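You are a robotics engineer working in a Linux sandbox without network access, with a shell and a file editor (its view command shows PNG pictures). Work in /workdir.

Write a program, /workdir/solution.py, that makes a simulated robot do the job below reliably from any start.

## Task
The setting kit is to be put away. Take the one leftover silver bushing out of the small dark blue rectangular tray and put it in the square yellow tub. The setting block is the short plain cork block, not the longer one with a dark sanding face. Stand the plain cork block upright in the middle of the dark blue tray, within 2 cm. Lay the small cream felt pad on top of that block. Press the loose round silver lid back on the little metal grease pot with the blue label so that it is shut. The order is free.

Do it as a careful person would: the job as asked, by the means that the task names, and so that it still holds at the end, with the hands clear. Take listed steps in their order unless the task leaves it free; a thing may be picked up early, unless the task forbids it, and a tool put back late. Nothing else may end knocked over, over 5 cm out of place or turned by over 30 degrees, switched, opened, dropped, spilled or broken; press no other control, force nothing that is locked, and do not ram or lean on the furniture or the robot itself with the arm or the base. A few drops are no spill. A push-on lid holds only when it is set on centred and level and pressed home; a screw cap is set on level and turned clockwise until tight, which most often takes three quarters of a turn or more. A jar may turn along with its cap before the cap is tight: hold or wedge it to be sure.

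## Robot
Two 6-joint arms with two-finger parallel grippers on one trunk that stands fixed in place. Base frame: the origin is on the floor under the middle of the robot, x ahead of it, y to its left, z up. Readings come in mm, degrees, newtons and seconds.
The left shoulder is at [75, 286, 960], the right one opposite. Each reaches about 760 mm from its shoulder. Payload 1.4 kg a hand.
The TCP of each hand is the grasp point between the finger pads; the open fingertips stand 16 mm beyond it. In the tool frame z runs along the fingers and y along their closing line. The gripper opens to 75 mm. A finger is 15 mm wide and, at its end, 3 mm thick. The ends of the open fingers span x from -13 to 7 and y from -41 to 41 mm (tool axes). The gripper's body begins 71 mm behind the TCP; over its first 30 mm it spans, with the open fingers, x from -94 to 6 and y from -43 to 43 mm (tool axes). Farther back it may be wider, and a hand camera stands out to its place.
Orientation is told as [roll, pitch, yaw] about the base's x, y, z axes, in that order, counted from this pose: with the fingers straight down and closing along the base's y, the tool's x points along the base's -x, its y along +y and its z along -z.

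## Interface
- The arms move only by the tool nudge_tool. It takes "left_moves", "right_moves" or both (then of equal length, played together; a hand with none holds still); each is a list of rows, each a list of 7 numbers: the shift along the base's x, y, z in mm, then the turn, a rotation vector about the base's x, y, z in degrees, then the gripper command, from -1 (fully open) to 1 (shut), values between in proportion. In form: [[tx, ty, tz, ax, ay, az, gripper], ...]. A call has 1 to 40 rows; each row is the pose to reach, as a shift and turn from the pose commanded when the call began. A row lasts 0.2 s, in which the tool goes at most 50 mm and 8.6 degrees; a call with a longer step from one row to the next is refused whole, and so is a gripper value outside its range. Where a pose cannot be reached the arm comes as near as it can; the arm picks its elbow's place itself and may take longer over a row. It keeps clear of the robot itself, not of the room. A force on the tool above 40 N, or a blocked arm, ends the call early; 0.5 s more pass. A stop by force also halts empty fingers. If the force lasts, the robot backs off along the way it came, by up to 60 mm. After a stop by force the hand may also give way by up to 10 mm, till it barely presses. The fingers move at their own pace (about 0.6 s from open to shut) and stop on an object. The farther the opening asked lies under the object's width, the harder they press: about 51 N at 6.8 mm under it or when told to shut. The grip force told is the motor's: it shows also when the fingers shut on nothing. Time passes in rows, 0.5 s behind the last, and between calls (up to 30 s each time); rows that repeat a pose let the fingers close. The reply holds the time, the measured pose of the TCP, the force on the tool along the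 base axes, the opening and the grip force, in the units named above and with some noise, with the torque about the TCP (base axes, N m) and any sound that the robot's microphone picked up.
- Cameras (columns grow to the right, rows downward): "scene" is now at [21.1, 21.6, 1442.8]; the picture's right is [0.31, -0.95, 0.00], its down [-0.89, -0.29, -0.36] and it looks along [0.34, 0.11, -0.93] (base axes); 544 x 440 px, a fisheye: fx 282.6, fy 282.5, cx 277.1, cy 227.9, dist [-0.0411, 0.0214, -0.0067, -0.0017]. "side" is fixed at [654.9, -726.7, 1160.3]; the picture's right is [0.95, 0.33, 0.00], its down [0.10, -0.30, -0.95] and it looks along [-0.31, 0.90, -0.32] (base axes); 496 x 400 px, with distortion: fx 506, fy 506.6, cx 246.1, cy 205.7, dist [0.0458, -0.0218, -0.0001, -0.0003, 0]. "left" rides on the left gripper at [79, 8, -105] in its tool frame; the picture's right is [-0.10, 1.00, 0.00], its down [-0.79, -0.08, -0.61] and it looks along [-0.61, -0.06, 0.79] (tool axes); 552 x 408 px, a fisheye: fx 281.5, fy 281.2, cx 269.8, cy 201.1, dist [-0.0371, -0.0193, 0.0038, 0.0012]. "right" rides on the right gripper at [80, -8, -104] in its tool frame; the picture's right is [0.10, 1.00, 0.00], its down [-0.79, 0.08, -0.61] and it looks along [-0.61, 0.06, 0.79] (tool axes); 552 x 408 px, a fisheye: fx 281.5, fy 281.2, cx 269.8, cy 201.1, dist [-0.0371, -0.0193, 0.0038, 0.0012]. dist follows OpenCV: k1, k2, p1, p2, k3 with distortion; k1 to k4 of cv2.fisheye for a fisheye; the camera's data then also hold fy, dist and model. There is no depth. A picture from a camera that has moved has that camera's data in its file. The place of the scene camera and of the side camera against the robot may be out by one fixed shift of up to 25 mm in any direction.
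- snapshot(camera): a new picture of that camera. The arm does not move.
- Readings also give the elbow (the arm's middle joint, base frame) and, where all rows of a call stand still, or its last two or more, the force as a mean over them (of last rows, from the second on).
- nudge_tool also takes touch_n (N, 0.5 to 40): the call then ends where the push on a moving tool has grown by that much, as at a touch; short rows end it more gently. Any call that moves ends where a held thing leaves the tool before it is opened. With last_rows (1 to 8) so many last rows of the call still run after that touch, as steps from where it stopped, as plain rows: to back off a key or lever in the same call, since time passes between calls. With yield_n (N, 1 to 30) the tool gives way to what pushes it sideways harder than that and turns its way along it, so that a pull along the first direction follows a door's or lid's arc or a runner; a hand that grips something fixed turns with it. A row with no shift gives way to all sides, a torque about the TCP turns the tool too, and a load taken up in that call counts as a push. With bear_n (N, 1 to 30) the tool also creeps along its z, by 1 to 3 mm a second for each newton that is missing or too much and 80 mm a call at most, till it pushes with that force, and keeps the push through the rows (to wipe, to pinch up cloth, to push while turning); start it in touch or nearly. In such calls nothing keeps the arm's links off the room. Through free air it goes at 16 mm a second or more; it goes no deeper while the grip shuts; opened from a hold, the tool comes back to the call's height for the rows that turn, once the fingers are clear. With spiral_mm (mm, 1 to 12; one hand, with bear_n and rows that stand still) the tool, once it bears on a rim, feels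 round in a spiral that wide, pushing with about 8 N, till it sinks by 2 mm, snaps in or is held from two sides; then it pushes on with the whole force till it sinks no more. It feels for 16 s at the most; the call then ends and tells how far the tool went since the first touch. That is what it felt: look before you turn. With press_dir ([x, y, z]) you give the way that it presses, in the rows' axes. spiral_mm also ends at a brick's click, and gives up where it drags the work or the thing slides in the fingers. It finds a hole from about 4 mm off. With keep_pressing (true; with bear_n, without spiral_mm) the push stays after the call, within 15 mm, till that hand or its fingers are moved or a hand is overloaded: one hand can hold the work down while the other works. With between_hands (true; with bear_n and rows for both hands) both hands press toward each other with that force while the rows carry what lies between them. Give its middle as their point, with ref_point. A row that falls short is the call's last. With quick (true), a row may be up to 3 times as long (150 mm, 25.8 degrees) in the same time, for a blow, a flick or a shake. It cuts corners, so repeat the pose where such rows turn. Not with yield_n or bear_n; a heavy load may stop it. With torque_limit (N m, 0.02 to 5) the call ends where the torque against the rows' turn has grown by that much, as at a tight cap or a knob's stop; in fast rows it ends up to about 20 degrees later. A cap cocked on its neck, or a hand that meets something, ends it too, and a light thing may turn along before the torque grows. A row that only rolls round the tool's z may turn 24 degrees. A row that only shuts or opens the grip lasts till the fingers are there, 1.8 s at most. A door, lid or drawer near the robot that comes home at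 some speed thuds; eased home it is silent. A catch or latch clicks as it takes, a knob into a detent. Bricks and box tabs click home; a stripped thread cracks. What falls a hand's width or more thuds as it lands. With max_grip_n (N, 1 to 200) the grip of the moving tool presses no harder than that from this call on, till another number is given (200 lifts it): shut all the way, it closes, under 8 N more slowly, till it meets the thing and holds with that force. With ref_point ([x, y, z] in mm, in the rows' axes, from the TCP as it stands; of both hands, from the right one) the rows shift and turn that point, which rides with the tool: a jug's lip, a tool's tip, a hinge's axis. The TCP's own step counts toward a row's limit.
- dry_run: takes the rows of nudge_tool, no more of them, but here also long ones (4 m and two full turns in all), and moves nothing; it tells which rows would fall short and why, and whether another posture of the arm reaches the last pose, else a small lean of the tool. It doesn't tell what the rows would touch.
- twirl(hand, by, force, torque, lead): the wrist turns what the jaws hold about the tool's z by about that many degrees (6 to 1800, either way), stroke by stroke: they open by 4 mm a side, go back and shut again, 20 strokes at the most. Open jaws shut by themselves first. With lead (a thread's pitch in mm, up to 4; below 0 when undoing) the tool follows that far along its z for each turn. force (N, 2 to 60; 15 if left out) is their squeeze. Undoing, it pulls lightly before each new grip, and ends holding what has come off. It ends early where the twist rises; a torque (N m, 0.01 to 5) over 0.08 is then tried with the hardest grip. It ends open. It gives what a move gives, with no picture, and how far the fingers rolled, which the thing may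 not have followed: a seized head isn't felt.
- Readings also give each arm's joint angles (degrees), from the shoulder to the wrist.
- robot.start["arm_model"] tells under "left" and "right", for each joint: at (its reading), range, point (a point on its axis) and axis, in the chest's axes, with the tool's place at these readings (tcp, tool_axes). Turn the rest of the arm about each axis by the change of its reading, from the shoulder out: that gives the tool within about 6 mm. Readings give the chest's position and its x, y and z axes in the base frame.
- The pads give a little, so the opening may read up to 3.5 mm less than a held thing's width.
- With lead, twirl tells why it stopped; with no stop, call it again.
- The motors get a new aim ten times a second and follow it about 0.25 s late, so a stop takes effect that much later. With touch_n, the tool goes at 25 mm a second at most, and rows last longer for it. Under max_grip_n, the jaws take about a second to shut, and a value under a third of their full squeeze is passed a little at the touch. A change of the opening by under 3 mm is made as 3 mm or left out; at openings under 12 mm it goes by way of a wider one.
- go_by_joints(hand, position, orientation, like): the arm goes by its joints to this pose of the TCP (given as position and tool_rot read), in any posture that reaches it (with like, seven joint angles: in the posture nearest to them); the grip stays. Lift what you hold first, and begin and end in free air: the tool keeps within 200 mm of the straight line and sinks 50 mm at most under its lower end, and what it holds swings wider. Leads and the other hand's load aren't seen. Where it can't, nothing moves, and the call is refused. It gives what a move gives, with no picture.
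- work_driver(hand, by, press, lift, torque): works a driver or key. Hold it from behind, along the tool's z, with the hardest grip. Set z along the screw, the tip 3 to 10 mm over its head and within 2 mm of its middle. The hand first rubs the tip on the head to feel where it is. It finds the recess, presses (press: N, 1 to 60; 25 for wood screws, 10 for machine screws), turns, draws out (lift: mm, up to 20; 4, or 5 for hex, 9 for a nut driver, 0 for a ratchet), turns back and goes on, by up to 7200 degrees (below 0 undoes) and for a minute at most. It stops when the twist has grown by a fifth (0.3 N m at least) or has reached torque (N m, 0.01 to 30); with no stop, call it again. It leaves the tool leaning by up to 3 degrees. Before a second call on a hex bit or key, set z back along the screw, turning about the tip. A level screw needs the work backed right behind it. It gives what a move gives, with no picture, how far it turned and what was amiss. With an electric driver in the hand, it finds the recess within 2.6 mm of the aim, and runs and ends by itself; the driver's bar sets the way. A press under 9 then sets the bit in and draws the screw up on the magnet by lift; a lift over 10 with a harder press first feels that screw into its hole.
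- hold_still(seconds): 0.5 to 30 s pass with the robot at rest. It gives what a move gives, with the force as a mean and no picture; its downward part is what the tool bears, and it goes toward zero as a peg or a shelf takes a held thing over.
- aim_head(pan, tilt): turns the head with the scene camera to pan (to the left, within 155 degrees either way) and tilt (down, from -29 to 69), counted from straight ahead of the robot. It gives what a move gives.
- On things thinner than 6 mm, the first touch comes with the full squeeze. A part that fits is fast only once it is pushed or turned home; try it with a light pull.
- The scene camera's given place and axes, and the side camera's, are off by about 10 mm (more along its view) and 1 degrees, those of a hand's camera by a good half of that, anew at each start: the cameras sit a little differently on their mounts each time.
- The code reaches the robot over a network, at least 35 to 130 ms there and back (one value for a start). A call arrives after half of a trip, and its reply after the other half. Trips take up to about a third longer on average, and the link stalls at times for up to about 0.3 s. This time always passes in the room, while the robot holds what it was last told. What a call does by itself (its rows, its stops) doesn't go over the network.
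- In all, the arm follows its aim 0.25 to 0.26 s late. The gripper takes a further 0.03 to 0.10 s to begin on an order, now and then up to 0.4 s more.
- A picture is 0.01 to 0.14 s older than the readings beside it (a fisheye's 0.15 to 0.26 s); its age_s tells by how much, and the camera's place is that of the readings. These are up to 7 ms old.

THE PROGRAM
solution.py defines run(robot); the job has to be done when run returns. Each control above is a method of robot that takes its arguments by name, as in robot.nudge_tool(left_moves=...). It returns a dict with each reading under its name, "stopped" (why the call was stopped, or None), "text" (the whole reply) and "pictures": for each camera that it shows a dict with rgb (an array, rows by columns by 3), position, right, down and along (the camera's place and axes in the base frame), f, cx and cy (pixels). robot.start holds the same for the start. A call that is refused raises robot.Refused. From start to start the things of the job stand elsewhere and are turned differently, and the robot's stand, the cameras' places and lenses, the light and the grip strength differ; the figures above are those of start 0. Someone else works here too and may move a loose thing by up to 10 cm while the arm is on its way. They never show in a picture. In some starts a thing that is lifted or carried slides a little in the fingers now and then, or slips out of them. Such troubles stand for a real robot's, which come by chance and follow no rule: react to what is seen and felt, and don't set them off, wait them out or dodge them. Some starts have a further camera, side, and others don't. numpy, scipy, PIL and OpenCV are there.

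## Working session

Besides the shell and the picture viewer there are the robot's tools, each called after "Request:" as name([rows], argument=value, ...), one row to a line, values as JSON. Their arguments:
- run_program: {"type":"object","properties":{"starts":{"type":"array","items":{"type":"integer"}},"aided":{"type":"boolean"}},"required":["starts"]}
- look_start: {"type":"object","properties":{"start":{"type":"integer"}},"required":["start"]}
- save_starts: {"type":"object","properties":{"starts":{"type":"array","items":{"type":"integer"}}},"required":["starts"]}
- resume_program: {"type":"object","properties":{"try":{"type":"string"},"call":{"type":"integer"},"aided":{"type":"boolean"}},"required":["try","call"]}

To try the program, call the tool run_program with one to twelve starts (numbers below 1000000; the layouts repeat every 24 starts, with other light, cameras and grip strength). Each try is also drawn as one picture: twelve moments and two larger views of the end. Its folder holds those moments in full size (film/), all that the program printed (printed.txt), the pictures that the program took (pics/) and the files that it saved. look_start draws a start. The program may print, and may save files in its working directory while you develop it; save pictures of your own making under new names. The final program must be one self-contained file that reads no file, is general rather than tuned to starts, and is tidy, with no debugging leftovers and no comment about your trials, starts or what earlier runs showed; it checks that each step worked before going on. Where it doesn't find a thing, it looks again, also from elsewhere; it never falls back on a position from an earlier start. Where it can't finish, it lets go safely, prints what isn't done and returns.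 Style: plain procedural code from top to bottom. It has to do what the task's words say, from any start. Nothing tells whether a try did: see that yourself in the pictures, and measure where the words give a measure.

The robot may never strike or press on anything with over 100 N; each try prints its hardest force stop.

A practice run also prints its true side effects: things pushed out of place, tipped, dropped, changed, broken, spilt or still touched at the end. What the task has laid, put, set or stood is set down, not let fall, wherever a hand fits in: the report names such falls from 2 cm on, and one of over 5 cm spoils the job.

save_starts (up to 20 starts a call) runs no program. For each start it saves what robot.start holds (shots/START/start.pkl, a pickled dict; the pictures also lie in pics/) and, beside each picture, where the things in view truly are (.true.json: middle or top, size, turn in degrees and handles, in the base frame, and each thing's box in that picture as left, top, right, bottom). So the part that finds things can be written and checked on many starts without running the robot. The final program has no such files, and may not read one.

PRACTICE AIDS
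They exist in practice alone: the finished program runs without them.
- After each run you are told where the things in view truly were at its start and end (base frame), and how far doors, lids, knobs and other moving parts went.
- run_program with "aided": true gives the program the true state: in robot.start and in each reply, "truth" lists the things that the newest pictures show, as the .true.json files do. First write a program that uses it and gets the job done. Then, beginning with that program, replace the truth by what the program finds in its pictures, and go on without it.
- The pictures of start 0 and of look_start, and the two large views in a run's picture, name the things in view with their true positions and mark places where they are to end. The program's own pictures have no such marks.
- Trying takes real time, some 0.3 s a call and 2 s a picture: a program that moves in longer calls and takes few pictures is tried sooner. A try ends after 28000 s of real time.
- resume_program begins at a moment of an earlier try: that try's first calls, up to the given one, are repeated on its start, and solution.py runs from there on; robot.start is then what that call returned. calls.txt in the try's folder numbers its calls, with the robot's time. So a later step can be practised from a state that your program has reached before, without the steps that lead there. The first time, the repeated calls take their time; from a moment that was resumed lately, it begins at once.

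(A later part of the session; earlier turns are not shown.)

```bash
cd /workdir && cat src/c_cal.py src/d_find.py src/e_move.py
```

```text
# ---------------------------------------------------------------- where the hands truly are

BENCH = np.float32(np.stack(np.meshgrid(np.arange(220, 820), np.arange(-560, 480), [BENCH_Z], indexing="ij"), -1)[:, :, 0])


def read_pose(reading, hand):
    return frame(reading[hand + "_position"], turn("xyz", reading[hand + "_tool_rot"]) @ FINGERS_DOWN)


def camera_mount(view, tool):
    """The camera's true pose in tool axes, from the open fingers in its picture, and how well they fit."""
    local = dict(view, pose=np.linalg.inv(tool) @ view["pose"])
    fingers = coarse_fit(local, "fingers", np.eye(4), grid(16, 2, 3), [0])
    fingers = coarse_fit(local, "fingers", fingers, grid(5, 1, 3), [0])
    fit = fine_fit(local, "fingers", fingers, [0.4, 0.4, 0.4, 8, 8, 8])
    return np.linalg.inv(fit["pose"]) @ local["pose"], fit["support"]


def error_terms(arm, joints, tool):
    """How joint offsets, sag, a wrong mount and a shift of the arm would turn and move the camera in this posture."""
    rates = forward(arm, joints)[1] * np.radians(1)
    lever = (tool @ arm["mount"])[:3, 3] - tool[:3, 3]
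    twists = np.vstack([rates[:3], rates[3:] + np.cross(rates[:3].T, lever).T])
    offsets = (twists - arm["drift at home"]) * [0.7, 0.7, 1, 4, 2.5, 2.5]
    mount = np.kron(np.diag([np.radians(0.4), 2.0]), tool[:3, :3])
    return {"joints": np.array(joints), "twists": twists,
            "terms": np.c_[offsets, twists * np.abs(rates[5]) / 10, mount, 4 * np.eye(6)[:, 3:]]}


def kinship(one, other):
    """The prior covariance between the camera's errors in two postures."""
    near = np.exp(-np.sum((one["joints"] - other["joints"]) ** 2) / (2 * 35 ** 2))
    shared = one["terms"] @ other["terms"].T + 0.3 ** 2 * near * one["twists"] @ other["twists"].T
    if one is other:
        shared += 0.12 ** 2 * one["twists"] @ one["twists"].T + np.diag([0.001] * 3 + [0.3] * 3) ** 2
    return shared


def true_pose(arm, joints, tool):
    """Where the tool truly is when it is read at this pose and these joint angles."""
    here = error_terms(arm, joints, tool)
    error = sum((kinship(here, view) @ view["pull"] for view in arm["views"]), np.zeros(6))
    return stepped(tool @ arm["mount"], error) @ np.linalg.inv(arm["mount"])


def bench_pixels(view):
    coarse = np.float32(project(view, BENCH[::4, ::4]))
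    return cv2.warpAffine(coarse, np.array([[4.0, 0, 0], [0, 4.0, 0]]), BENCH.shape[1::-1], borderMode=cv2.BORDER_REPLICATE)


def flatten_grain(view):
    """Lays the bare wood of a view out flat, one pixel to the mm, and keeps only its grain."""
    bright, green, blue = cv2.split(blur(view["colour"], 1))
    wood = np.float32((green < -0.07) & (blue < -0.12) & (green - blue < 0.22) & (bright > -0.9)) * view["free"]
    pixels, eye = bench_pixels(view), view["pose"][:3, 3]
    wood = np.float32(sample(cv2.erode(wood, np.ones((5, 5))), pixels) > 0.99)
    wood *= (BENCH[..., 0] - eye[0]) ** 2 + (BENCH[..., 1] - eye[1]) ** 2 < (1.9 * (eye[2] - BENCH_Z)) ** 2
    bright = sample(view["colour"][..., 0].copy(), pixels) * wood
    fine, broad = (blur(bright, sigma) / (blur(wood, sigma) + 1e-4) for sigma in (1, 5))
    view.update(grain=np.clip(fine - broad, -0.15, 0.15) * wood, wood=wood > 0, laid=view["pose"])


def match_grain(one, other, reach):
    """Patches of grain found in both views: their rays in the first, and weighted cross axes in the second."""
    (rx, ry), hx, hy, rays, crosses = reach, 24, 14, [], []
    shared = cv2.blur(np.float32(one["wood"] & other["wood"]), (2 * hy + 1, 2 * hx + 1))
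    for i in range(hx + rx, len(BENCH) - hx - rx, hx):
        for j in range(hy + ry, BENCH.shape[1] - hy - ry, 2 * hy):
            patch = one["grain"][i - hx:i + hx + 1, j - hy:j + hy + 1]
            if shared[i, j] < 0.85 or patch.std() < 0.008:
                continue
            area = other["grain"][i - hx - rx:i + hx + rx + 1, j - hy - ry:j + hy + ry + 1]
            likeness = cv2.matchTemplate(area, patch, cv2.TM_CCOEFF_NORMED)
            u, v = np.unravel_index(likeness.argmax(), likeness.shape)
            if likeness[u, v] < 0.75 or not (2 <= u <= 2 * rx - 2 and 2 <= v <= 2 * ry - 2):
                continue
            rows, steps = likeness[u - 2:u + 3], np.arange(-2, 3)
            top = rows[:, v - 1:v + 2].argmax(1) + v - 1
            left, middle, right = (rows[steps + 2, top + k] for k in (-1, 0, 1))
            bend = np.maximum(2 * middle - left - right, 1e-4)
            side = (right - left) / (2 * bend)
            crest, course = np.polyfit(steps, middle + bend * side ** 2 / 2, 2), np.polyfit(steps, top + side, 1)
            if crest[0] > -1e-5:
                continue
            ahead, noise = np.clip(-crest[1] / (2 * crest[0]), -2, 2), (1.01 - middle[2]) / 30
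            sx, sy = np.sqrt(noise / (-2 * crest[0]) + 0.1), np.sqrt(noise / bend[2] + 0.01)
            ray = BENCH[i, j] + [u + ahead - rx, np.polyval(course, ahead) - ry, 0] - other["laid"][:3, 3]
            cross = np.array([[1 / sx, 0], [-course[0] / sy, 1 / sy]]) @ np.c_[np.eye(2), -ray[:2] / ray[2]]
            rays.append((BENCH[i, j] - one["laid"][:3, 3]) @ one["laid"][:3, :3])
            crosses.append(cross @ other["laid"][:3, :3] * np.linalg.norm(ray))
    return np.array(rays), np.array(crosses)


def adjust(arm):
    """Finds the errors of all the hand's views that best fit the grain matches and the prior."""
    views = arm["views"]
    prior = np.linalg.inv(arm["kinship"])
    errors = np.concatenate([view["error"] for view in views])
    for tolerance in (16, 8, 4, 2, 2, 2):
        normal, slope = prior.copy(), -prior @ errors
        for (a, b), (rays, crosses) in arm["matches"].items():
            first, second = views[a]["pose"], views[b]["pose"]
            reach = rays @ first[:3, :3].T
            reach *= (BENCH_Z - first[2, 3]) / reach[:, 2:]
            sight = first[:3, 3] + reach - second[:3, 3]
            length = np.linalg.norm(sight, axis=1)[:, None, None]
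            across = crosses @ second[:3, :3].T / length
            miss = across @ sight[..., None]
            across -= miss * sight[:, None] / length ** 2
            slide = across @ (np.eye(3) - (reach / reach[:, 2:])[..., None] * UP)
            rates = np.concatenate([-slide @ skew(reach), slide, across @ skew(sight), -across], 2).reshape(-1, 12)
            weight = np.repeat(1 / (3 + 3 * np.sum(miss ** 2, (1, 2)) / tolerance ** 2), 2)
            both = np.r_[6 * a:6 * a + 6, 6 * b:6 * b + 6]
            normal[np.ix_(both, both)] += rates.T * weight @ rates
            slope[both] -= rates.T @ (weight * miss.ravel())
        errors += np.linalg.solve(normal, slope)
        for view, error, pull in zip(views, errors.reshape(-1, 6), (prior @ errors).reshape(-1, 6)):
            view.update(error=error.copy(), pull=pull, pose=stepped(view["as read"], error))


def register(arm, view, joints, tool):
    """Adds a hand camera's view to the arm's calibration, which gives the view its true pose."""
    views, count = arm["views"], len(arm["views"])
    view.update(error_terms(arm, joints, tool), pose=true_pose(arm, joints, tool) @ arm["mount"])
    view["as read"] = tool @ arm["mount"]
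    view["error"] = step_between(view["as read"], view["pose"])
    views.append(view)
    row = np.hstack([kinship(view, other) for other in views])
    arm["kinship"] = np.block([[arm["kinship"], row[:, :-6].T], [row]])
    for reach in ((16, 14), (8, 4)) if count < 6 else ((8, 6),):
        flatten_grain(view)
        overlaps = [np.sum(other["wood"][::4, ::4] & view["wood"][::4, ::4]) for other in views[:-1]]
        ranked = [i for i in np.argsort(overlaps)[::-1] if overlaps[i] > 300]
        for i in {*ranked[:2], *ranked[2::3][:2], *([count - 1] if count - 1 in ranked else [])}:
            if np.abs(step_between(views[i]["laid"], views[i]["pose"]) * [250, 250, 250, 1, 1, 1]).max() > 1.5:
                flatten_grain(views[i])
            rays, crosses = match_grain(views[i], view, reach)
            if len(rays) > 3:
                arm["matches"][i, count] = rays, crosses
        adjust(arm)


def new_arm(robot, hand, things):
    """All that is known of one arm. Both arms share the dictionary of the things' poses."""
    model = robot.start["arm_model"][hand]
    axes = np.array(model["axis"])[JOINTS]
    arm = {"robot": robot, "hand": hand, "side": 1 if hand == "left" else -1, "things": things,
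           "chest": np.array(robot.start["chest position"]), "home joints": np.array(model["at"]),
           "home": frame(model["tcp"], Rotation.from_matrix(np.array(model["tool_axes"]).T).as_matrix()),
           "axes": axes / np.linalg.norm(axes, axis=1, keepdims=True), "points": np.array(model["point"])[JOINTS],
           "ends": np.array(model["range"])[JOINTS], "mount": np.eye(4), "views": [], "matches": {},
           "kinship": np.zeros((0, 0)), "opening": 75, "load": None}
    arm["drift at home"] = forward(arm, model["at"])[1] * np.radians(1) * np.c_[[0, 0, 0, 1, 1, 1]]
    note(arm, robot.start)
    arm["aim"] = arm["tool"]
    return arm


def note(arm, reply):
    hand = arm["hand"]
    arm.update(tool=read_pose(reply, hand), joints=np.array(reply[hand + "_joint angles"]),
               width=reply[hand + "_gripper_width"], force=np.array(reply[hand + "_ft_force"]), reply=reply)


def hand_pose(arm):
    return true_pose(arm, arm["joints"], arm["tool"])


# ---------------------------------------------------------------- finding things

def upright(point, yaw=0):
    return frame(point, turn("z", yaw))


def track(view, name, pose, distance=16):
    """The thing's pose where it shows near the pose expected, else None."""
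    round_one = name in ROUND
    pose = coarse_fit(view, name, pose, grid(distance, 2), [0] if round_one else [-8, -4, 0, 4, 8])
    fit = fine_fit(view, name, pose, [0, 0, 0 if round_one else 10, 10, 10, 0])
    return fit["pose"] if fit["support"] > 0.6 and fit["shown"] > 0.4 else None


def notice(arm, view):
    """Brings the poses of the things up to date from a view, and tells which of them it shows."""
    things, seen = arm["things"], set()
    for name, pose in TRUTH().items():
        if name == arm["load"] or np.linalg.norm(view["pose"][:3, 3] - pose[:3, 3]) > 420:
            continue
        if sample(view["free"], edge_pixels(view, name, pose)[1]).mean() < 0.4:
            continue
        pose = track(view, name, pose)
        if pose is not None:
            things[name] = pose
            seen.add(name)
    return seen


# ---------------------------------------------------------------- moving

def leaning(yaw, lean):
    """Tool axes: fingers down, leant away from the camera, and turned about the upright."""
    return turn("z", yaw) @ turn("y", -lean) @ FINGERS_DOWN


def azimuth(arm, point):
    return np.degrees(np.arctan2(*(point - arm["points"][0])[1::-1]))


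def wrapped(degrees):
    return (degrees + 180) % 360 - 180


def twist_of(arm, pose):
    """How far the hand is turned from pointing along its arm."""
    return wrapped(yaw_of(pose @ frame(0, FINGERS_DOWN)) - azimuth(arm, pose[:3, 3]))


def aim_for(arm, goal):
    """The pose and joint angles to be read when the tool truly is at the goal, and the degrees to spare."""
    swing, twist = azimuth(arm, goal[:3, 3]), twist_of(arm, goal)
    aim, joints = goal, [-arm["side"] * swing, 55, 0, 65, 70, 90, arm["side"] * twist]
    joints, spare = inverse(arm, aim, joints)
    for _ in range(2 if spare > -20 else 0):
        aim = stepped(aim, step_between(true_pose(arm, joints, aim), goal))
        joints, spare = inverse(arm, aim, joints)
    return aim, joints, spare


def send(arm, aims, pace=40, **options):
    """Aims at these poses (as read) in turn, at most pace mm a row, with the opening asked. Tells whether all ran."""
    poses, grip = [arm["aim"]], float(np.clip(1 - arm["opening"] / 37.5, -1, 1))
    for aim in aims:
        start, step = poses[-1], step_between(poses[-1], aim)
        count = int(max(np.linalg.norm(step[3:]) / pace, np.degrees(np.linalg.norm(step[:3])) / min(7, pace / 3))) + 1
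        poses += [stepped(start, step * (i + 1) / count) for i in range(count)]
    poses = poses[1:] + poses[-1:]
    for first in range(0, len(poses), 40):
        steps = [step_between(arm["aim"], pose) for pose in poses[first:first + 40]]
        rows = [[*map(float, step[3:]), *map(float, np.degrees(step[:3])), grip] for step in steps]
        reply = arm["robot"].nudge_tool(**{arm["hand"] + "_moves": rows}, **options)
        note(arm, reply)
        if reply["stopped"] or "out of reach" in reply["text"]:
            arm["aim"] = arm["tool"]
            return False
        arm["aim"] = stepped(arm["aim"], steps[-1])
    return True


def joint_lag(arm):
    """By how many degrees the joints trail their aim, and their turn and shift of the tool per degree."""
    rates = forward(arm, arm["joints"])[1] * np.radians(1)
    return np.linalg.solve(rates, step_between(arm["tool"], arm["aim"])), rates


def reach(arm, goal, within=3.0, pace=25, tries=5):
    """Goes straight to a true pose, leading each joint by its friction. Tells whether it got there."""
    for attempt in range(tries + 1):
        step = step_between(hand_pose(arm), goal)
        if np.linalg.norm(step[3:]) < within and np.degrees(np.linalg.norm(step[:3])) < 0.5 + within / 2:
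            return True
        lag, rates = joint_lag(arm)
        need = np.linalg.solve(rates, step)
        if attempt == 0:
            lag = np.clip(lag, -1.4 * FRICTION, 1.4 * FRICTION)
        lag += np.tanh(need / 0.25) * np.maximum(0, FRICTION - lag * np.sign(need))
        start = stepped(arm["tool"], rates @ lag)
        if attempt == tries or not send(arm, [start, stepped(start, step)], pace):
            return False


def press(arm, newtons):
    """Bears straight down with about this force where the hand is, by the joints' springiness."""
    rates = forward(arm, arm["joints"])[1]
    aim = stepped(arm["tool"], rates @ (rates[5] * -newtons / 1000 / STIFFNESS))
    return send(arm, [aim, aim], 8)


def grip(arm, opening, **options):
    arm["opening"] = opening
    return send(arm, [arm["aim"]], **options)


def finger_points(opening):
    edges = [line for lines in finger_edges(opening, np.arange(16, -71, -3.0)) for line in lines]
    return np.vstack(edges + [(edges[i] + edges[i + 2]) / 2 for i in (0, 3)])


def hand_points(opening):
    """Points on the fingers, the gripper's body, the camera and its stalk, in tool axes."""
    body = np.stack(np.meshgrid(np.linspace(-96, 8, 7), np.linspace(-45, 45, 6), [-71, -101]), -1).reshape(-1, 3)
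    camera = [grid(1, 1, 3) * [16, 24, 16] + [x, 0, z] for x, z in ((79, -105), (45, -120), (20, -125))]
    return np.vstack([finger_points(opening), body, *camera])


def clearance(things, points, but):
    """The least distance from the points to the things. The tray and the tub are only walls."""
    least = 99.0
    for name, pose in things.items():
        if name not in but:
            local, rings = (points - pose[:3, 3]) @ pose[:3, :3], np.array(SHAPES[name])
            length, width, radius = (np.interp(local[:, 2], rings[:, 3], rings[:, i]) for i in range(3))
            out = np.abs(local[:, :2]) - np.c_[length / 2 - radius, width / 2 - radius]
            beside = np.linalg.norm(np.maximum(out, 0), axis=1) + np.minimum(out.max(1), 0) - radius
            if name in ("tray", "tub"):
                beside = np.abs(beside + 1) - 1
            gaps = np.c_[beside, local[:, 2] - HEIGHTS[name]]
            least = min(least, np.min(np.linalg.norm(np.maximum(gaps, 0), axis=1) + np.minimum(gaps.max(1), 0)))
    return least


def lift_for(arm, pose, height):
    """The shift upward that brings the hand and its load from this pose to above that height."""
    points = hand_points(arm["width"])
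    if arm["load"]:
        points = np.vstack([points, carried(arm["held"], solid(arm["load"]))])
    return UP * max(0, height - carried(pose, points)[:, 2].min())


def swept(arm, goal):
    """Poses, each as read and true, on the way that the joints take to a true pose."""
    way = [(joints, forward(arm, joints)[0]) for joints in np.linspace(arm["joints"], aim_for(arm, goal)[1], 7)]
    return [(tool, true_pose(arm, joints, tool)) for joints, tool in way]


def travel(arm, goal, within=4.0):
    """Rises above all that stands near the way, swings over by the joints and comes down to a true pose."""
    way = swept(arm, goal)
    height = 20 + max([BENCH_Z + 15] + [pose[2, 3] + HEIGHTS[name] for name, pose in arm["things"].items()
                                        if name != arm["load"] and min(apart(pose, at) for _, at in way) < 140])
    start, over = (shifted(pose, lift_for(arm, pose, height)) for pose in (hand_pose(arm), goal))
    if not reach(arm, start, 8):
        return False
    if not send(arm, [shifted(tool, lift_for(arm, pose, height)) for tool, pose in swept(arm, over)[1:]]):
        return False
    lag, rates = joint_lag(arm)
    arm["aim"] = stepped(arm["tool"], rates @ np.clip(lag, -2.5 * FRICTION, 2.5 * FRICTION))
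    return reach(arm, over, 10) and reach(arm, goal, within)


def park(arm):
    return travel(arm, frame([270, 410 * arm["side"], 940], leaning(25 * arm["side"], 0)), 15)
```

```bash
cd /workdir && cat src/f_look.py src/g_plan.py src/h_job.py src/z_dev.py; cat calls.py show.py mk.sh
```

```text
# ---------------------------------------------------------------- looking

def snap(arm):
    view = view_of(arm["robot"].snapshot(camera=arm["hand"])["pictures"][arm["hand"]])
    view.update(tool=arm["tool"], joints=arm["joints"], width=arm["width"])
    return view


def place_view(arm, view):
    """Masks the hand in a view and gives the view its true pose."""
    hide_hand(view, view["pose"] @ np.linalg.inv(arm["mount"]), view["width"])
    register(arm, view, view["joints"], view["tool"])


def look(arm):
    view = snap(arm)
    place_view(arm, view)
    if arm["load"]:
        view = dict(view, free=view["free"].copy())
        hide(view, carried(hand_pose(arm) @ arm["held"], solid(arm["load"])))
    return notice(arm, view)


def survey(arm):
    """Looks over the arm's side of the bench in several postures, which also calibrates the arm."""
    views = []
    for x, y, z, yaw, lean in SURVEY:
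        if travel(arm, frame([x, y * arm["side"], z], leaning(yaw * arm["side"], lean)), 15):
            views.append(snap(arm))
    fits = [camera_mount(view, view["tool"]) for view in views]
    first = fits[0][0]
    arm["mount"] = stepped(first, np.median([step_between(first, mount) for mount, _ in fits], axis=0))
    for view in views:
        place_view(arm, view)
    for view in views:
        notice(arm, view)


# ---------------------------------------------------------------- choosing hand and grasp

def best_pose(arm, options, opening, but, height):
    """Of (cost, pose) options, the cheapest one that is clear of the things and in reach, also when raised."""
    points, rated, best = hand_points(opening), [], (np.inf, None)
    for cost, pose in options:
        twist = twist_of(arm, pose)
        if abs(twist) < 110 and np.linalg.norm((pose[:3, 3] - arm["points"][0])[:2]) < 740:
            gap = clearance(arm["things"], carried(pose, points), but)
            if gap > 2:
                rated.append((cost + (twist / 70) ** 2 + (max(0, 8 - gap) / 2.5) ** 2, pose))
    for cost, pose in sorted(rated, key=lambda option: option[0]):
        if cost >= best[0]:
            break
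        spare = aim_for(arm, shifted(pose, UP * (height - pose[2, 3])))[2]
        spare = min(spare, aim_for(arm, pose)[2]) if spare > 2 else spare
        cost += (max(0, 10 - spare) / 4) ** 2
        if spare > 2 and cost < best[0]:
            best = cost, pose
    return best


def grasps(name, pose):
    """Groups of (cost, tool pose) options; after any grasp of a group the thing can be set down alike."""
    groups = {}
    for lean in (10, 0, 20, 30):
        for yaw in range(0, 360, 15 if name in ROUND else 90):
            axes = leaning(yaw_of(pose) + yaw, lean)
            lowest = min(axes[2] @ [x, 0, 16] for x in (FINGER[0, 1], FINGER_BACK))
            grasp = frame(pose[:3, 3] + [*-(axes @ GRASPS[name]["middle"])[:2], GRASPS[name]["tips"] - lowest], axes)
            cost = ((lean - 8) / 15) ** 2 + (0 if name in ROUND or yaw % 180 == 0 else GRASPS[name]["crosswise"])
            groups.setdefault({"bushing": 0, "lid": lean}.get(name, (lean, yaw)), []).append((cost, grasp))
    return groups.values()


def spots(things, name, held):
    """(cost, tool pose) options that set a thing, held like this, in its place."""
    target = things[TARGETS[name]]
    if name == "bushing":
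        return tub_spots(target)
    turns = {"lid": range(0, 360, 15), "block": [a + b for a in (0, 180) for b in (0, -9, 9, -18, 18)],
             "pad": range(0, 360, 15)}[name]
    rise = {"lid": HEIGHTS["pot"] - 2, "block": TRAY_FLOOR, "pad": HEIGHTS["block"]}[name]
    return [(0 if name == "lid" else (wrapped(2 * yaw) / 40) ** 2,
             upright(target[:3, 3] + rise * UP, yaw_of(target) + yaw) @ np.linalg.inv(held)) for yaw in turns]


def tub_spots(tub):
    options = []
    for lean in range(10, 60, 5):
        points = finger_points(14) @ leaning(0, lean).T
        lowest = points[:, 2].min()
        for depth in range(48, 23, -2):
            inside = points[points[:, 2] < lowest + depth + 4, 0]
            pose = frame([-(inside.min() + inside.max()) / 2, 0, HEIGHTS["tub"] - depth - lowest], leaning(0, lean))
            cost = ((50 - depth) / 4) ** 2 + ((lean - 20) / 25) ** 2
            options += [(cost, tub @ upright(0, yaw) @ pose) for yaw in range(0, 360, 15)]
    return options


def opening_for(name, held):
    return min(75, np.ptp(carried(held, solid(name))[:, 1]) + 22)


def best_spot(arm, name, held):
    opening = 14 if name == "bushing" else opening_for(name, held)
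    return best_pose(arm, spots(arm["things"], name, held), opening, {name} if name != "pad" else {name, "block"}, 875)


def plan(arms, name):
    """The arm and the thing's pose in its tool axes that suit both taking it and setting it down, or None."""
    pose, best, choice = arms[0]["things"][name], np.inf, None
    for arm in arms:
        for options in grasps(name, pose):
            opening = opening_for(name, np.linalg.inv(options[0][1]) @ pose)
            cost, grasp = best_pose(arm, options, opening, {name}, 865)
            if cost < best:
                held = np.linalg.inv(grasp) @ pose
                cost += best_spot(arm, name, held)[0]
                if cost < best:
                    best, choice = cost, (arm, held)
    return choice


# ---------------------------------------------------------------- taking and setting down

def take(arm, name, held):
    things = arm["things"]
    arm["opening"] = opening_for(name, held)
    grasp = lambda: things[name] @ np.linalg.inv(held)
    print(name, arm["hand"], "travel", travel(arm, shifted(grasp(), 60 * UP)), look(arm))
    print("  near", reach(arm, shifted(grasp(), (HEIGHTS[name] - GRASPS[name]["tips"] + 10) * UP), 2), look(arm))
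    print("  over", reach(arm, shifted(grasp(), (HEIGHTS[name] - GRASPS[name]["tips"] + 4) * UP), 1.5), ERR(arm, grasp()))
    print("  at", reach(arm, grasp(), 1.0, 8), ERR(arm, grasp()), arm["force"])
    if name == "pad":
        for f in (3, 6, 2):
            press(arm, f)
            print("  push", f, ERR(arm, grasp()), arm["force"])
        look(arm)
        print("  after look", ERR(arm, grasp()))
    grip(arm, 0, max_grip_n=GRASPS[name]["squeeze"])
    print("  shut", arm["width"], arm["reply"][arm["hand"] + "_grip_force"], ERR(arm, grasp()), look(arm))
    arm["load"], arm["held"] = name, np.linalg.inv(hand_pose(arm)) @ things[name]
    print("  held", step_between(held, arm["held"]) * [57, 57, 57, 1, 1, 1])
    print("  lift", reach(arm, shifted(hand_pose(arm), 30 * UP), 5), arm["width"])
    look(arm)


def put(arm, name):
    things = arm["things"]
    spot = best_spot(arm, name, arm["held"])[1]
    target = TARGETS[name]
    relative = np.linalg.inv(things[target]) @ spot
    goal = lambda: things[target] @ relative
    print(name, "carry", travel(arm, shifted(goal(), (75 if name == "bushing" else 40) * UP)), arm["width"], look(arm))
    print("  near", reach(arm, shifted(goal(), (60 if name == "bushing" else 14) * UP), 1.5), look(arm), ERR(arm, goal()))
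    if name == "lid":
        print("  over", reach(arm, shifted(goal(), 4 * UP), 0.7, 4, 8), ERR(arm, goal()), look(arm), ERR(arm, goal()))
        print("  seat", reach(arm, shifted(goal(), -2 * UP), 0.7, 3, 2), ERR(arm, goal()), arm["force"])
        for force in (3, 5, 8, 12, 16, 22, 28, 1):
            press(arm, force)
            print("  press", force, ERR(arm, goal()), arm["force"], SOUND(arm))
        look(arm)
    else:
        print("  at", reach(arm, goal(), 1.5, 12), ERR(arm, goal()), arm["force"])
        if name != "bushing":
            press(arm, 3)
            print("  push", ERR(arm, goal()), arm["force"])
        look(arm)
    grip(arm, 14 if name == "bushing" else opening_for(name, arm["held"]), max_grip_n=200)
    print("  open", arm["width"], ERR(arm, goal()), SOUND(arm))
    things[name], arm["load"] = hand_pose(arm) @ arm["held"], None
    print("  up", reach(arm, shifted(hand_pose(arm), (70 if name == "bushing" else 55) * UP), 5), look(arm))
    if name == "bushing":
        things.pop(name, None)


def run(robot):
    things = {}
    arms = [new_arm(robot, hand, things) for hand in ("left", "right")]
    ARMS[:] = arms
    park(arms[1])
    survey(arms[0])
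    park(arms[0])
    survey(arms[1])
    active = arms[1]
    print(list(things))
    for name in ("bushing", "block", "pad", "lid"):
        arm, held = plan(arms, name)
        if arm is not active:
            park(active)
            active = arm
            grip(arm, 75)
        take(arm, name, held)
        put(arm, name)
    park(active)


# ================================================================ development harness
import pickle, time, traceback
np.set_printoptions(precision=1, suppress=True, linewidth=200)
NM = {'tray': 'bit tray', 'tub': 'parts tub', 'block': 'plain cork block', 'pad': 'felt pad', 'pot': 'grease pot',
      'lid': 'lid', 'bushing': 'tuner bushing', 'sanding block': 'sanding block'}
DEV = {'truth': {}, 'log': [], 'n': 0}
ARMS = []


def TRUTH():
    out = {}
    for n, k in NM.items():
        t = DEV['truth'].get(k)
        if t:
            out[n] = upright([*t['centre'][:2], t['foot_top_z'][0]], t['yaw'] + {'block': 90, 'pad': -4.5}.get(n, 0))
    return out


def ERR(arm, goal):
    return step_between(goal, hand_pose(arm)) * [57.3, 57.3, 57.3, 1, 1, 1]


def SOUND(arm):
    return [l for l in arm['reply']['text'].split('\n') if not l.startswith(('time', 'left', 'right', 'chest', 'head', 'truth'))]


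class Proxy:
    def __init__(self, robot):
        self.robot, self.start, self.Refused = robot, robot.start, robot.Refused
        self.keep('start', {}, robot.start)

    def keep(self, name, args, reply):
        for t in reply.get('truth') or []:
            DEV['truth'][t['name']] = t
        light = {k: v for k, v in reply.items() if k != 'pictures'}
        light['pictures'] = {c: {k: v for k, v in p.items() if k != 'rgb'} for c, p in (reply.get('pictures') or {}).items()}
        DEV['log'].append((name, args, light, [(a['load'], a.get('held'), a['opening']) for a in ARMS]))
        if reply.get('stopped'):
            print('  STOP', len(DEV['log']) - 1, reply['stopped'])

    def __getattr__(self, name):
        def call(**args):
            reply = getattr(self.robot, name)(**args)
            self.keep(name, args, reply)
            return reply
        return call


_run, _snap = run, snap


def snap(arm):
    view = _snap(arm)
    view['call'] = len(DEV['log']) - 1
    return view


def run(robot):
    t0 = time.process_time()
    try:
        _run(Proxy(robot))
    except Exception:
        traceback.print_exc(file=__import__('sys').stdout)
    views = {a['hand']: {'mount': a['mount'], 'views': [{k: v[k] for k in ('pose', 'call', 'width', 'tool', 'joints')} for v in a['views']]} for a in ARMS}
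    pickle.dump({'log': DEV['log'], 'views': views}, open('log.pkl', 'wb'))
    print('calls', len(DEV['log']), 'pictures', sum(len(a['views']) for a in ARMS), 'cpu', round(time.process_time() - t0))
import sys,glob,pickle,numpy as np
np.set_printoptions(precision=1,suppress=True,linewidth=220)
run=glob.glob(f'runs/{sys.argv[1]}*')[0];a,b=int(sys.argv[2]),int(sys.argv[3]);L=pickle.load(open(run+'/log.pkl','rb'))['log']
last={}
for i,(n,args,r,st) in enumerate(L):
    ch=[]
    for t in r.get('truth') or []:
        v=(*t.get('centre',[]),t.get('yaw'),t.get('tilt'))
        if t['name']!='guitar pick' and t['name'] in last and last[t['name']]!=v: ch.append((t['name'],v))
        last[t['name']]=v
    if not a<=i<=b: continue
    if n=='nudge_tool':
        h='left' if 'left_moves' in args else 'right';m=args[h+'_moves']
        extra=[l for l in r['text'].split('\n') if not l.startswith(('time','left','right','chest','head','truth'))]
        print(i,r['time'],h[0],len(m),np.array(m[-1]),{k:v for k,v in args.items() if 'moves' not in k} or '',r[h+'_position'],r[h+'_tool_rot'],'F',r[h+'_ft_force'],'w',r[h+'_gripper_width'],r[h+'_grip_force'],r['stopped'] or '',extra or '',ch or '')
    else: print(i,n,args,ch or '')
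import sys,glob,cv2,pickle,numpy as np
run=glob.glob(f'runs/{sys.argv[1]}*')[0];a,b=int(sys.argv[2]),int(sys.argv[3]);cols=int(sys.argv[4]) if len(sys.argv)>4 else 3
fs=[f for f in sorted(glob.glob(run+'/pics/*.png')) if a<=int(f.split('/')[-1].split('_')[0])<=b]
ims=[]
for f in fs:
    im=cv2.resize(cv2.imread(f),(552,408));g=np.percentile(im[...,2],80)
    if g<110: im=np.uint8(np.clip(im*(150/g),0,255))
    ims.append(cv2.putText(im,f.split('/')[-1],(5,15),0,.5,(0,255,0)))
while len(ims)%cols: ims.append(ims[0]*0)
cv2.imwrite('/tmp/m.png',np.vstack([np.hstack(ims[i:i+cols]) for i in range(0,len(ims),cols)]))
#!/bin/bash
cd /workdir; cat src/[a-w]_*.py > lib.py; cat lib.py src/z_dev.py > solution.py
```

```bash
cd /workdir && python3 calls.py 008_start3 40 80 | cut -c1-330; cat runs/008_start3/printed.txt | head -40
```

```text
40 63.4 r 4 [ 4.   2.4 39.4  0.8 -1.2 -0.   1. ]  [470.8, -31.8, 815.0] [0.4, -6.7, 4.3] F [-5.5, -3.9, -2.0] w 6.4 56.0   [('tuner bushing', (472.0, -28.0, 802.0, -24.0, 1))]
41 snapshot {'camera': 'right'} 
42 66.4 r 5 [-0.8 -0.5 53.2 -0.2  0.3 -0.   1. ]  [471.4, -33.5, 870.2] [0.5, -6.8, 4.2] F [3.3, 2.1, -1.4] w 6.4 55.5   [('tuner bushing', (472.0, -28.0, 857.0, -24.0, 0))]
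43 69.5 r 13 [ 147.8 -241.6   -7.3    1.   -14.7   -8.2    1. ]  [620.4, -273.8, 872.5] [1.7, -21.8, -4.5] F [-8.5, 0.7, -0.2] w 6.4 56.0   [('tuner bushing', (626.0, -273.0, 869.0, -34.0, 16))]
44 snapshot {'camera': 'right'} 
45 70.9 r 3 [ -6.1  -2.  -20.4   0.1  -0.    3.7   1. ]  [620.8, -273.5, 859.1] [1.9, -24.0, -1.1] F [-7.5, -0.2, -2.5] w 6.4 56.0   [('tuner bushing', (600.0, -273.0, 822.0, -30.0, 12)), ('parts tub', (618.0, -272.0, 795.0, 180.0, 0)), ('strap pin', (631.0, -262.0, 769.0, 180.0, 0))]
46 72.1 r 3 [-6.7 -0.5 -9.7  0.2  2.3 -0.   1. ]  [608.0, -274.0, 841.5] [2.0, -19.7, -0.9] F [-6.7, 0.0, -0.7] w 6.4 56.0   [('tuner bushing', (611.0, -272.0, 832.0, -30.0, 12)), ('parts tub', (618.0, -272.0, 795.0, -180.0, 0)), ('strap pin', (631.0, -262.0, 769.0, -180.0, 0))]
47 73.2 r 3 [ 7.8 -0.2 14.6 -0.1 -2.9 -0.6  1. ]  [612.0, -274.6, 843.1] [2.1, -21.5, -1.2] F [3.4, 0.7, -1.3] w 6.4 56.3   [('tuner bushing', (616.0, -272.0, 833.0, -30.0, 14))]
48 74.4 r 3 [ 3.1  1.4 13.1 -0.1 -0.9  0.1  1. ]  [618.4, -274.3, 861.5] [2.2, -22.9, -1.3] F [14.1, 1.1, 0.1] w 6.4 56.2   [('tuner bushing', (622.0, -272.0, 852.0, -31.0, 15))]
49 75.5 r 3 [-2.5  0.6 -9.  -0.1  0.4  0.1  1. ]  [615.3, -273.6, 853.7] [2.1, -22.6, -1.1] F [3.9, 0.2, -0.1] w 6.4 55.5   [('tuner bushing', (619.0, -273.0, 844.0, -30.0, 15))]
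50 snapshot {'camera': 'right'} 
51 78.2 r 9 [ -1.5   1.5 -81.7  -0.6   2.3   1.    1. ]  [619.8, -270.5, 790.0] [1.7, -22.3, -0.4] F [2.0, -0.3, 2.9] w 6.4 55.8   [('tuner bushing', (625.0, -271.0, 781.0, -30.0, 15))]
52 79.3 r 3 [-1.  -1.8  7.5  0.3 -0.4 -0.   1. ]  [619.8, -271.8, 790.0] [1.7, -22.3, -0.4] F [6.6, 0.1, 1.7] w 6.4 56.0   [('tuner bushing', (624.0, -271.0, 781.0, -30.0, 15))]
53 80.5 r 3 [-1.8 -0.1  6.2  0.1 -0.2  0.   1. ]  [615.4, -273.0, 787.9] [1.7, -21.9, -0.2] F [6.5, 0.4, -1.5] w 6.4 55.7   [('tuner bushing', (620.0, -271.0, 779.0, -29.0, 14)), ('parts tub', (614.0, -271.0, 795.0, -178.0, 0))]
54 81.8 r 4 [11.   2.5 17.2  0.3 -2.3 -0.4  1. ]  [620.7, -271.2, 800.7] [1.9, -23.1, -0.6] F [4.8, -0.3, -1.7] w 6.4 55.9   [('tuner bushing', (625.0, -270.0, 791.0, -30.0, 16)), ('parts tub', (613.0, -271.0, 795.0, -178.0, 0))]
55 83.2 r 4 [ -9.5  -1.5 -24.2  -0.3   2.7   0.3   1. ]  [618.6, -272.1, 795.2] [1.9, -22.3, -0.5] F [-2.4, -0.3, 1.7] w 6.4 55.8   [('tuner bushing', (623.0, -271.0, 787.0, -30.0, 15))]
56 snapshot {'camera': 'right'} 
57 84.5 r 2 [0.  0.  0.  0.  0.  0.  0.6] {'max_grip_n': 200} [618.3, -272.1, 795.0] [1.8, -22.3, -0.5] F [0.3, -0.6, 1.8] w 14.3 0.1   [('tuner bushing', (623.0, -272.0, 771.0, -16.0, 0)), ('parts tub', (614.0, -271.0, 795.0, -179.0, 0))]
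58 86.1 r 5 [ 6.2  0.3 77.3  0.1 -1.3 -0.   0.6]  [623.2, -272.8, 857.0] [1.9, -22.3, -0.6] F [5.5, 0.9, 0.4] w 14.3 0.1   
59 87.3 r 3 [-5.2  0.6  6.  -0.1  0.1  0.1  0.6]  [611.1, -272.2, 855.7] [1.8, -20.9, -0.5] F [-5.7, -0.3, -4.4] w 14.3 0.1   
60 88.4 r 3 [ 2.6 -0.5 -9.9 -0.1  0.8 -0.   0.6]  [620.4, -271.7, 862.6] [1.7, -21.9, -0.3] F [5.7, 0.0, 1.7] w 14.3 0.0   
61 snapshot {'camera': 'right'} [('strap pin', (629.0, -259.0, 769.0, -179.0, 0))]
62 91.0 r 7 [-142.9   -7.8   -4.5    0.5   14.9   -8.5   -0.9]  [466.4, -278.4, 842.0] [0.6, -4.5, -8.1] F [-3.3, -0.3, -1.7] w 70.6 0.1   [('tuner bushing', (480.0, -214.0, 771.0, 75.0, 0)), ('parts tub', (487.0, -233.0, 795.0, -77.0, 0)), ('plain cork block', (455.0, -281.0, 782.0, -148.0, 0)), ('strap pin', (466.0, -221.0, 76
63 92.3 r 3 [ 6.3 -1.5 16.6 -0.1 -2.  -0.5 -0.9]  [479.2, -280.4, 864.7] [1.2, -7.7, -8.6] F [8.3, 0.3, 0.1] w 70.6 0.0   
64 93.4 r 3 [ -3.4   1.7 -14.3  -0.1   0.6   0.1  -0.9]  [479.6, -279.7, 858.2] [1.2, -8.2, -8.8] F [3.1, 0.6, 1.6] w 70.6 0.1   
65 94.6 r 3 [-5.  -0.1 -5.2 -0.1  1.4  0.5 -0.9]  [476.4, -279.7, 854.3] [1.0, -7.6, -8.5] F [4.1, -0.2, 1.1] w 70.6 0.0   
66 snapshot {'camera': 'right'} [('strap pin', (507.0, -226.0, 769.0, -75.0, 0))]
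67 97.0 r 8 [-18.8  -1.7 -22.1   0.9  -1.1  39.   -0.9]  [455.5, -282.5, 824.6] [1.2, -7.3, 30.1] F [3.4, -0.3, -0.4] w 70.6 0.1   [('tuner bushing', (463.0, -216.0, 778.0, 87.0, 28)), ('parts tub', (466.0, -238.0, 804.0, -77.0, 28)), ('plain cork block', (438.0, -290.0, 782.0, -125.0, 0)), ('strap pin', (457.0, -237.0, 771.0, -
68 98.2 r 3 [-4.5 -2.2  3.8  1.8 -0.  -0.3 -0.9]  [450.4, -282.9, 828.1] [2.8, -8.5, 30.1] F [4.2, 0.5, -0.8] w 70.6 0.1   [('tuner bushing', (462.0, -217.0, 778.0, 86.0, 30)), ('parts tub', (464.0, -238.0, 804.0, -78.0, 29)), ('plain cork block', (437.0, -291.0, 782.0, -122.0, 0)), ('strap pin', (457.0, -237.0, 771.0, -69.0, 29
69 snapshot {'camera': 'right'} [('strap pin', (455.0, -224.0, 772.0, -44.0, 29))]
70 100.3 r 6 [-14.7 -11.4  -9.2  -0.1   0.2  25.6  -0.9]  [435.3, -293.0, 819.0] [3.2, -8.4, 55.2] F [3.4, -0.2, -1.2] w 70.6 0.0   [('tuner bushing', (446.0, -222.0, 779.0, 95.0, 75)), ('parts tub', (441.0, -245.0, 804.0, -79.0, 53)), ('plain cork block', (429.0, -301.0, 782.0, -100.0, 0)), ('strap pin', (447.0, -241.0, 770.0, 
71 101.5 r 3 [-0.5 -0.7  3.2  1.4 -0.6  0.2 -0.9]  [434.7, -294.1, 823.0] [3.3, -9.7, 55.4] F [3.9, 0.6, -1.5] w 70.6 0.1   [('strap pin', (447.0, -241.0, 770.0, -73.0, 54)), ('strap pin', (446.0, -229.0, 771.0, -59.0, 53))]
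72 103.4 r 7 [ -1.3  -1.1 -39.6  -0.4   1.2  -0.4  -0.9]  [431.9, -291.1, 807.8] [4.7, -10.5, 55.2] F [-2.9, 0.4, 9.0] w 70.8 0.6   [('tuner bushing', (447.0, -220.0, 779.0, 94.0, 83)), ('parts tub', (438.0, -244.0, 802.0, -81.0, 61)), ('plain cork block', (428.0, -303.0, 782.0, -96.0, 0)), ('strap pin', (449.0, -239.0, 770.0, -
73 104.8 r 4 [  1.7  -2.8 -12.3  -1.6  -0.4  -0.4  -0.9]  [431.6, -290.1, 806.7] [4.8, -10.5, 55.1] F [-5.3, -0.2, 17.4] w 71.1 1.9   [('tuner bushing', (448.0, -220.0, 779.0, 93.0, 84)), ('parts tub', (438.0, -244.0, 802.0, -82.0, 62)), ('strap pin', (450.0, -239.0, 770.0, -78.0, 63)), ('strap pin', (448.0, -228.0, 771.0, -67.0
74 106.1 r 4 [  2.2  -4.7 -11.1  -1.7  -0.5  -0.1  -0.9]  [454.3, -291.9, 791.6] [0.5, -12.5, 55.8] F [-5.3, 0.1, 13.8] w 71.7 6.5   [('tuner bushing', (486.0, -244.0, 770.0, 74.0, 94)), ('parts tub', (467.0, -256.0, 797.0, -101.0, 81)), ('strap pin', (487.0, -267.0, 771.0, -108.0, 82)), ('strap pin', (489.0, -255.0, 770.0, -102
75 106.9 r 7 [-16.4  -3.   23.   -0.9   2.2   0.2  -0.9]  [448.3, -302.1, 780.6] [-0.5, -9.0, 55.5] F [1.2, 0.8, 1.3] w 70.6 0.1 stopped in row 2 (right hand): the held thing left the tool; the commanded pose is now the measured one ['stopped in row 2 (right hand): the held thing left the tool; the commanded pose is now the meas
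76 108.2 r 2 [0. 0. 0. 0. 0. 0. 1.] {'max_grip_n': 200} [448.9, -301.4, 780.6] [-0.5, -9.2, 55.6] F [-0.7, 0.5, -0.5] w 0.0 43.8   [('tuner bushing', (529.0, -227.0, 769.0, 87.0, 102)), ('parts tub', (510.0, -241.0, 792.0, -96.0, 88)), ('plain cork block', (419.0, -330.0, 782.0, -82.0, 0)), ('strap pin', (529.0, -247.0, 769.0, -
77 snapshot {'camera': 'right'} 
78 109.9 r 4 [ 4.1  0.1 35.4  0.  -0.9  0.   1. ]  [450.1, -301.4, 810.2] [-0.3, -9.1, 55.6] F [0.6, 0.4, -1.7] w 0.0 43.4   
79 snapshot {'camera': 'right'} 
['pot', 'lid', 'tray', 'bushing', 'block', 'pad', 'tub', 'sanding block']
bushing right travel True {'lid', 'tray', 'bushing', 'block', 'pot', 'pad', 'tub'}
  near True {'lid', 'tray', 'bushing', 'pot', 'pad', 'tub'}
  over True [ 0.1 -0.1 -0.2  0.4 -0.3 10.3]
  at True [-0.1  0.2  0.  -0.1 -0.5 -0.4] [-5.2 -3.6 -0.2]
  shut 6.4 56.1 [ 0.1 -0.2  0.   0.8  0.1 -1.6] {'lid', 'tray', 'pot', 'pad', 'tub'}
  held [ 0.1  0.1  0.   1.  -0.1 -2. ]
  lift True 6.4
bushing carry True 6.4 {'sanding block', 'pad', 'tub'}
  near False {'sanding block', 'pad', 'tub'} [ 0.3 -0.1 -0.5 -2.6 -1.6 57.3]
  at True [ 0.1  0.2 -0.   0.6 -0.2 -1. ] [-2.4 -0.3  1.7]
  open 14.3 [-0.   0.1 -0.7  6.1 -0.3 -0.8] []
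  up True {'sanding block', 'pad', 'tub'}
block right travel True {'block', 'bushing', 'tub', 'tray'}
  near True {'block', 'sanding block', 'tray'}
  over True [ 0.2 -0.2  0.1  0.8  0.7 27.8]
  STOP 75 stopped in row 2 (right hand): the held thing left the tool; the commanded pose is now the measured one
  at False [ -2.4  -2.9  -0.5  14.5  -7.  -13.9] [1.2 0.8 1.3]
  shut 0.0 43.8 [ -2.3  -3.1  -0.4  15.1  -6.3 -13.9] {'sanding block'}
  held [ -3.7  -0.1   0.2   0.5  17.8 -15.4]
  lift True 0.0
Traceback (most recent call last):
  File "solution.py", line 874, in run
    _run(Proxy(robot))
    ~~~~^^^^^^^^^^^^^^
  File "solution.py", line 810, in run
    put(arm, name)
    ~~~^^^^^^^^^^^
  File "solution.py", line 768, in put
    relative = np.linalg.inv(things[target]) @ spot
               ~~~~~~~~~~~~~~~~~~~~~~~~~~~~~~^~~~~~
ValueError: matmul: Input operand 1 does not have enough dimensions (has 0, gufunc core with signature (n?,k),(k,m?)->(n?,m?) requires 1)
calls 80 pictures 24 cpu 9
```

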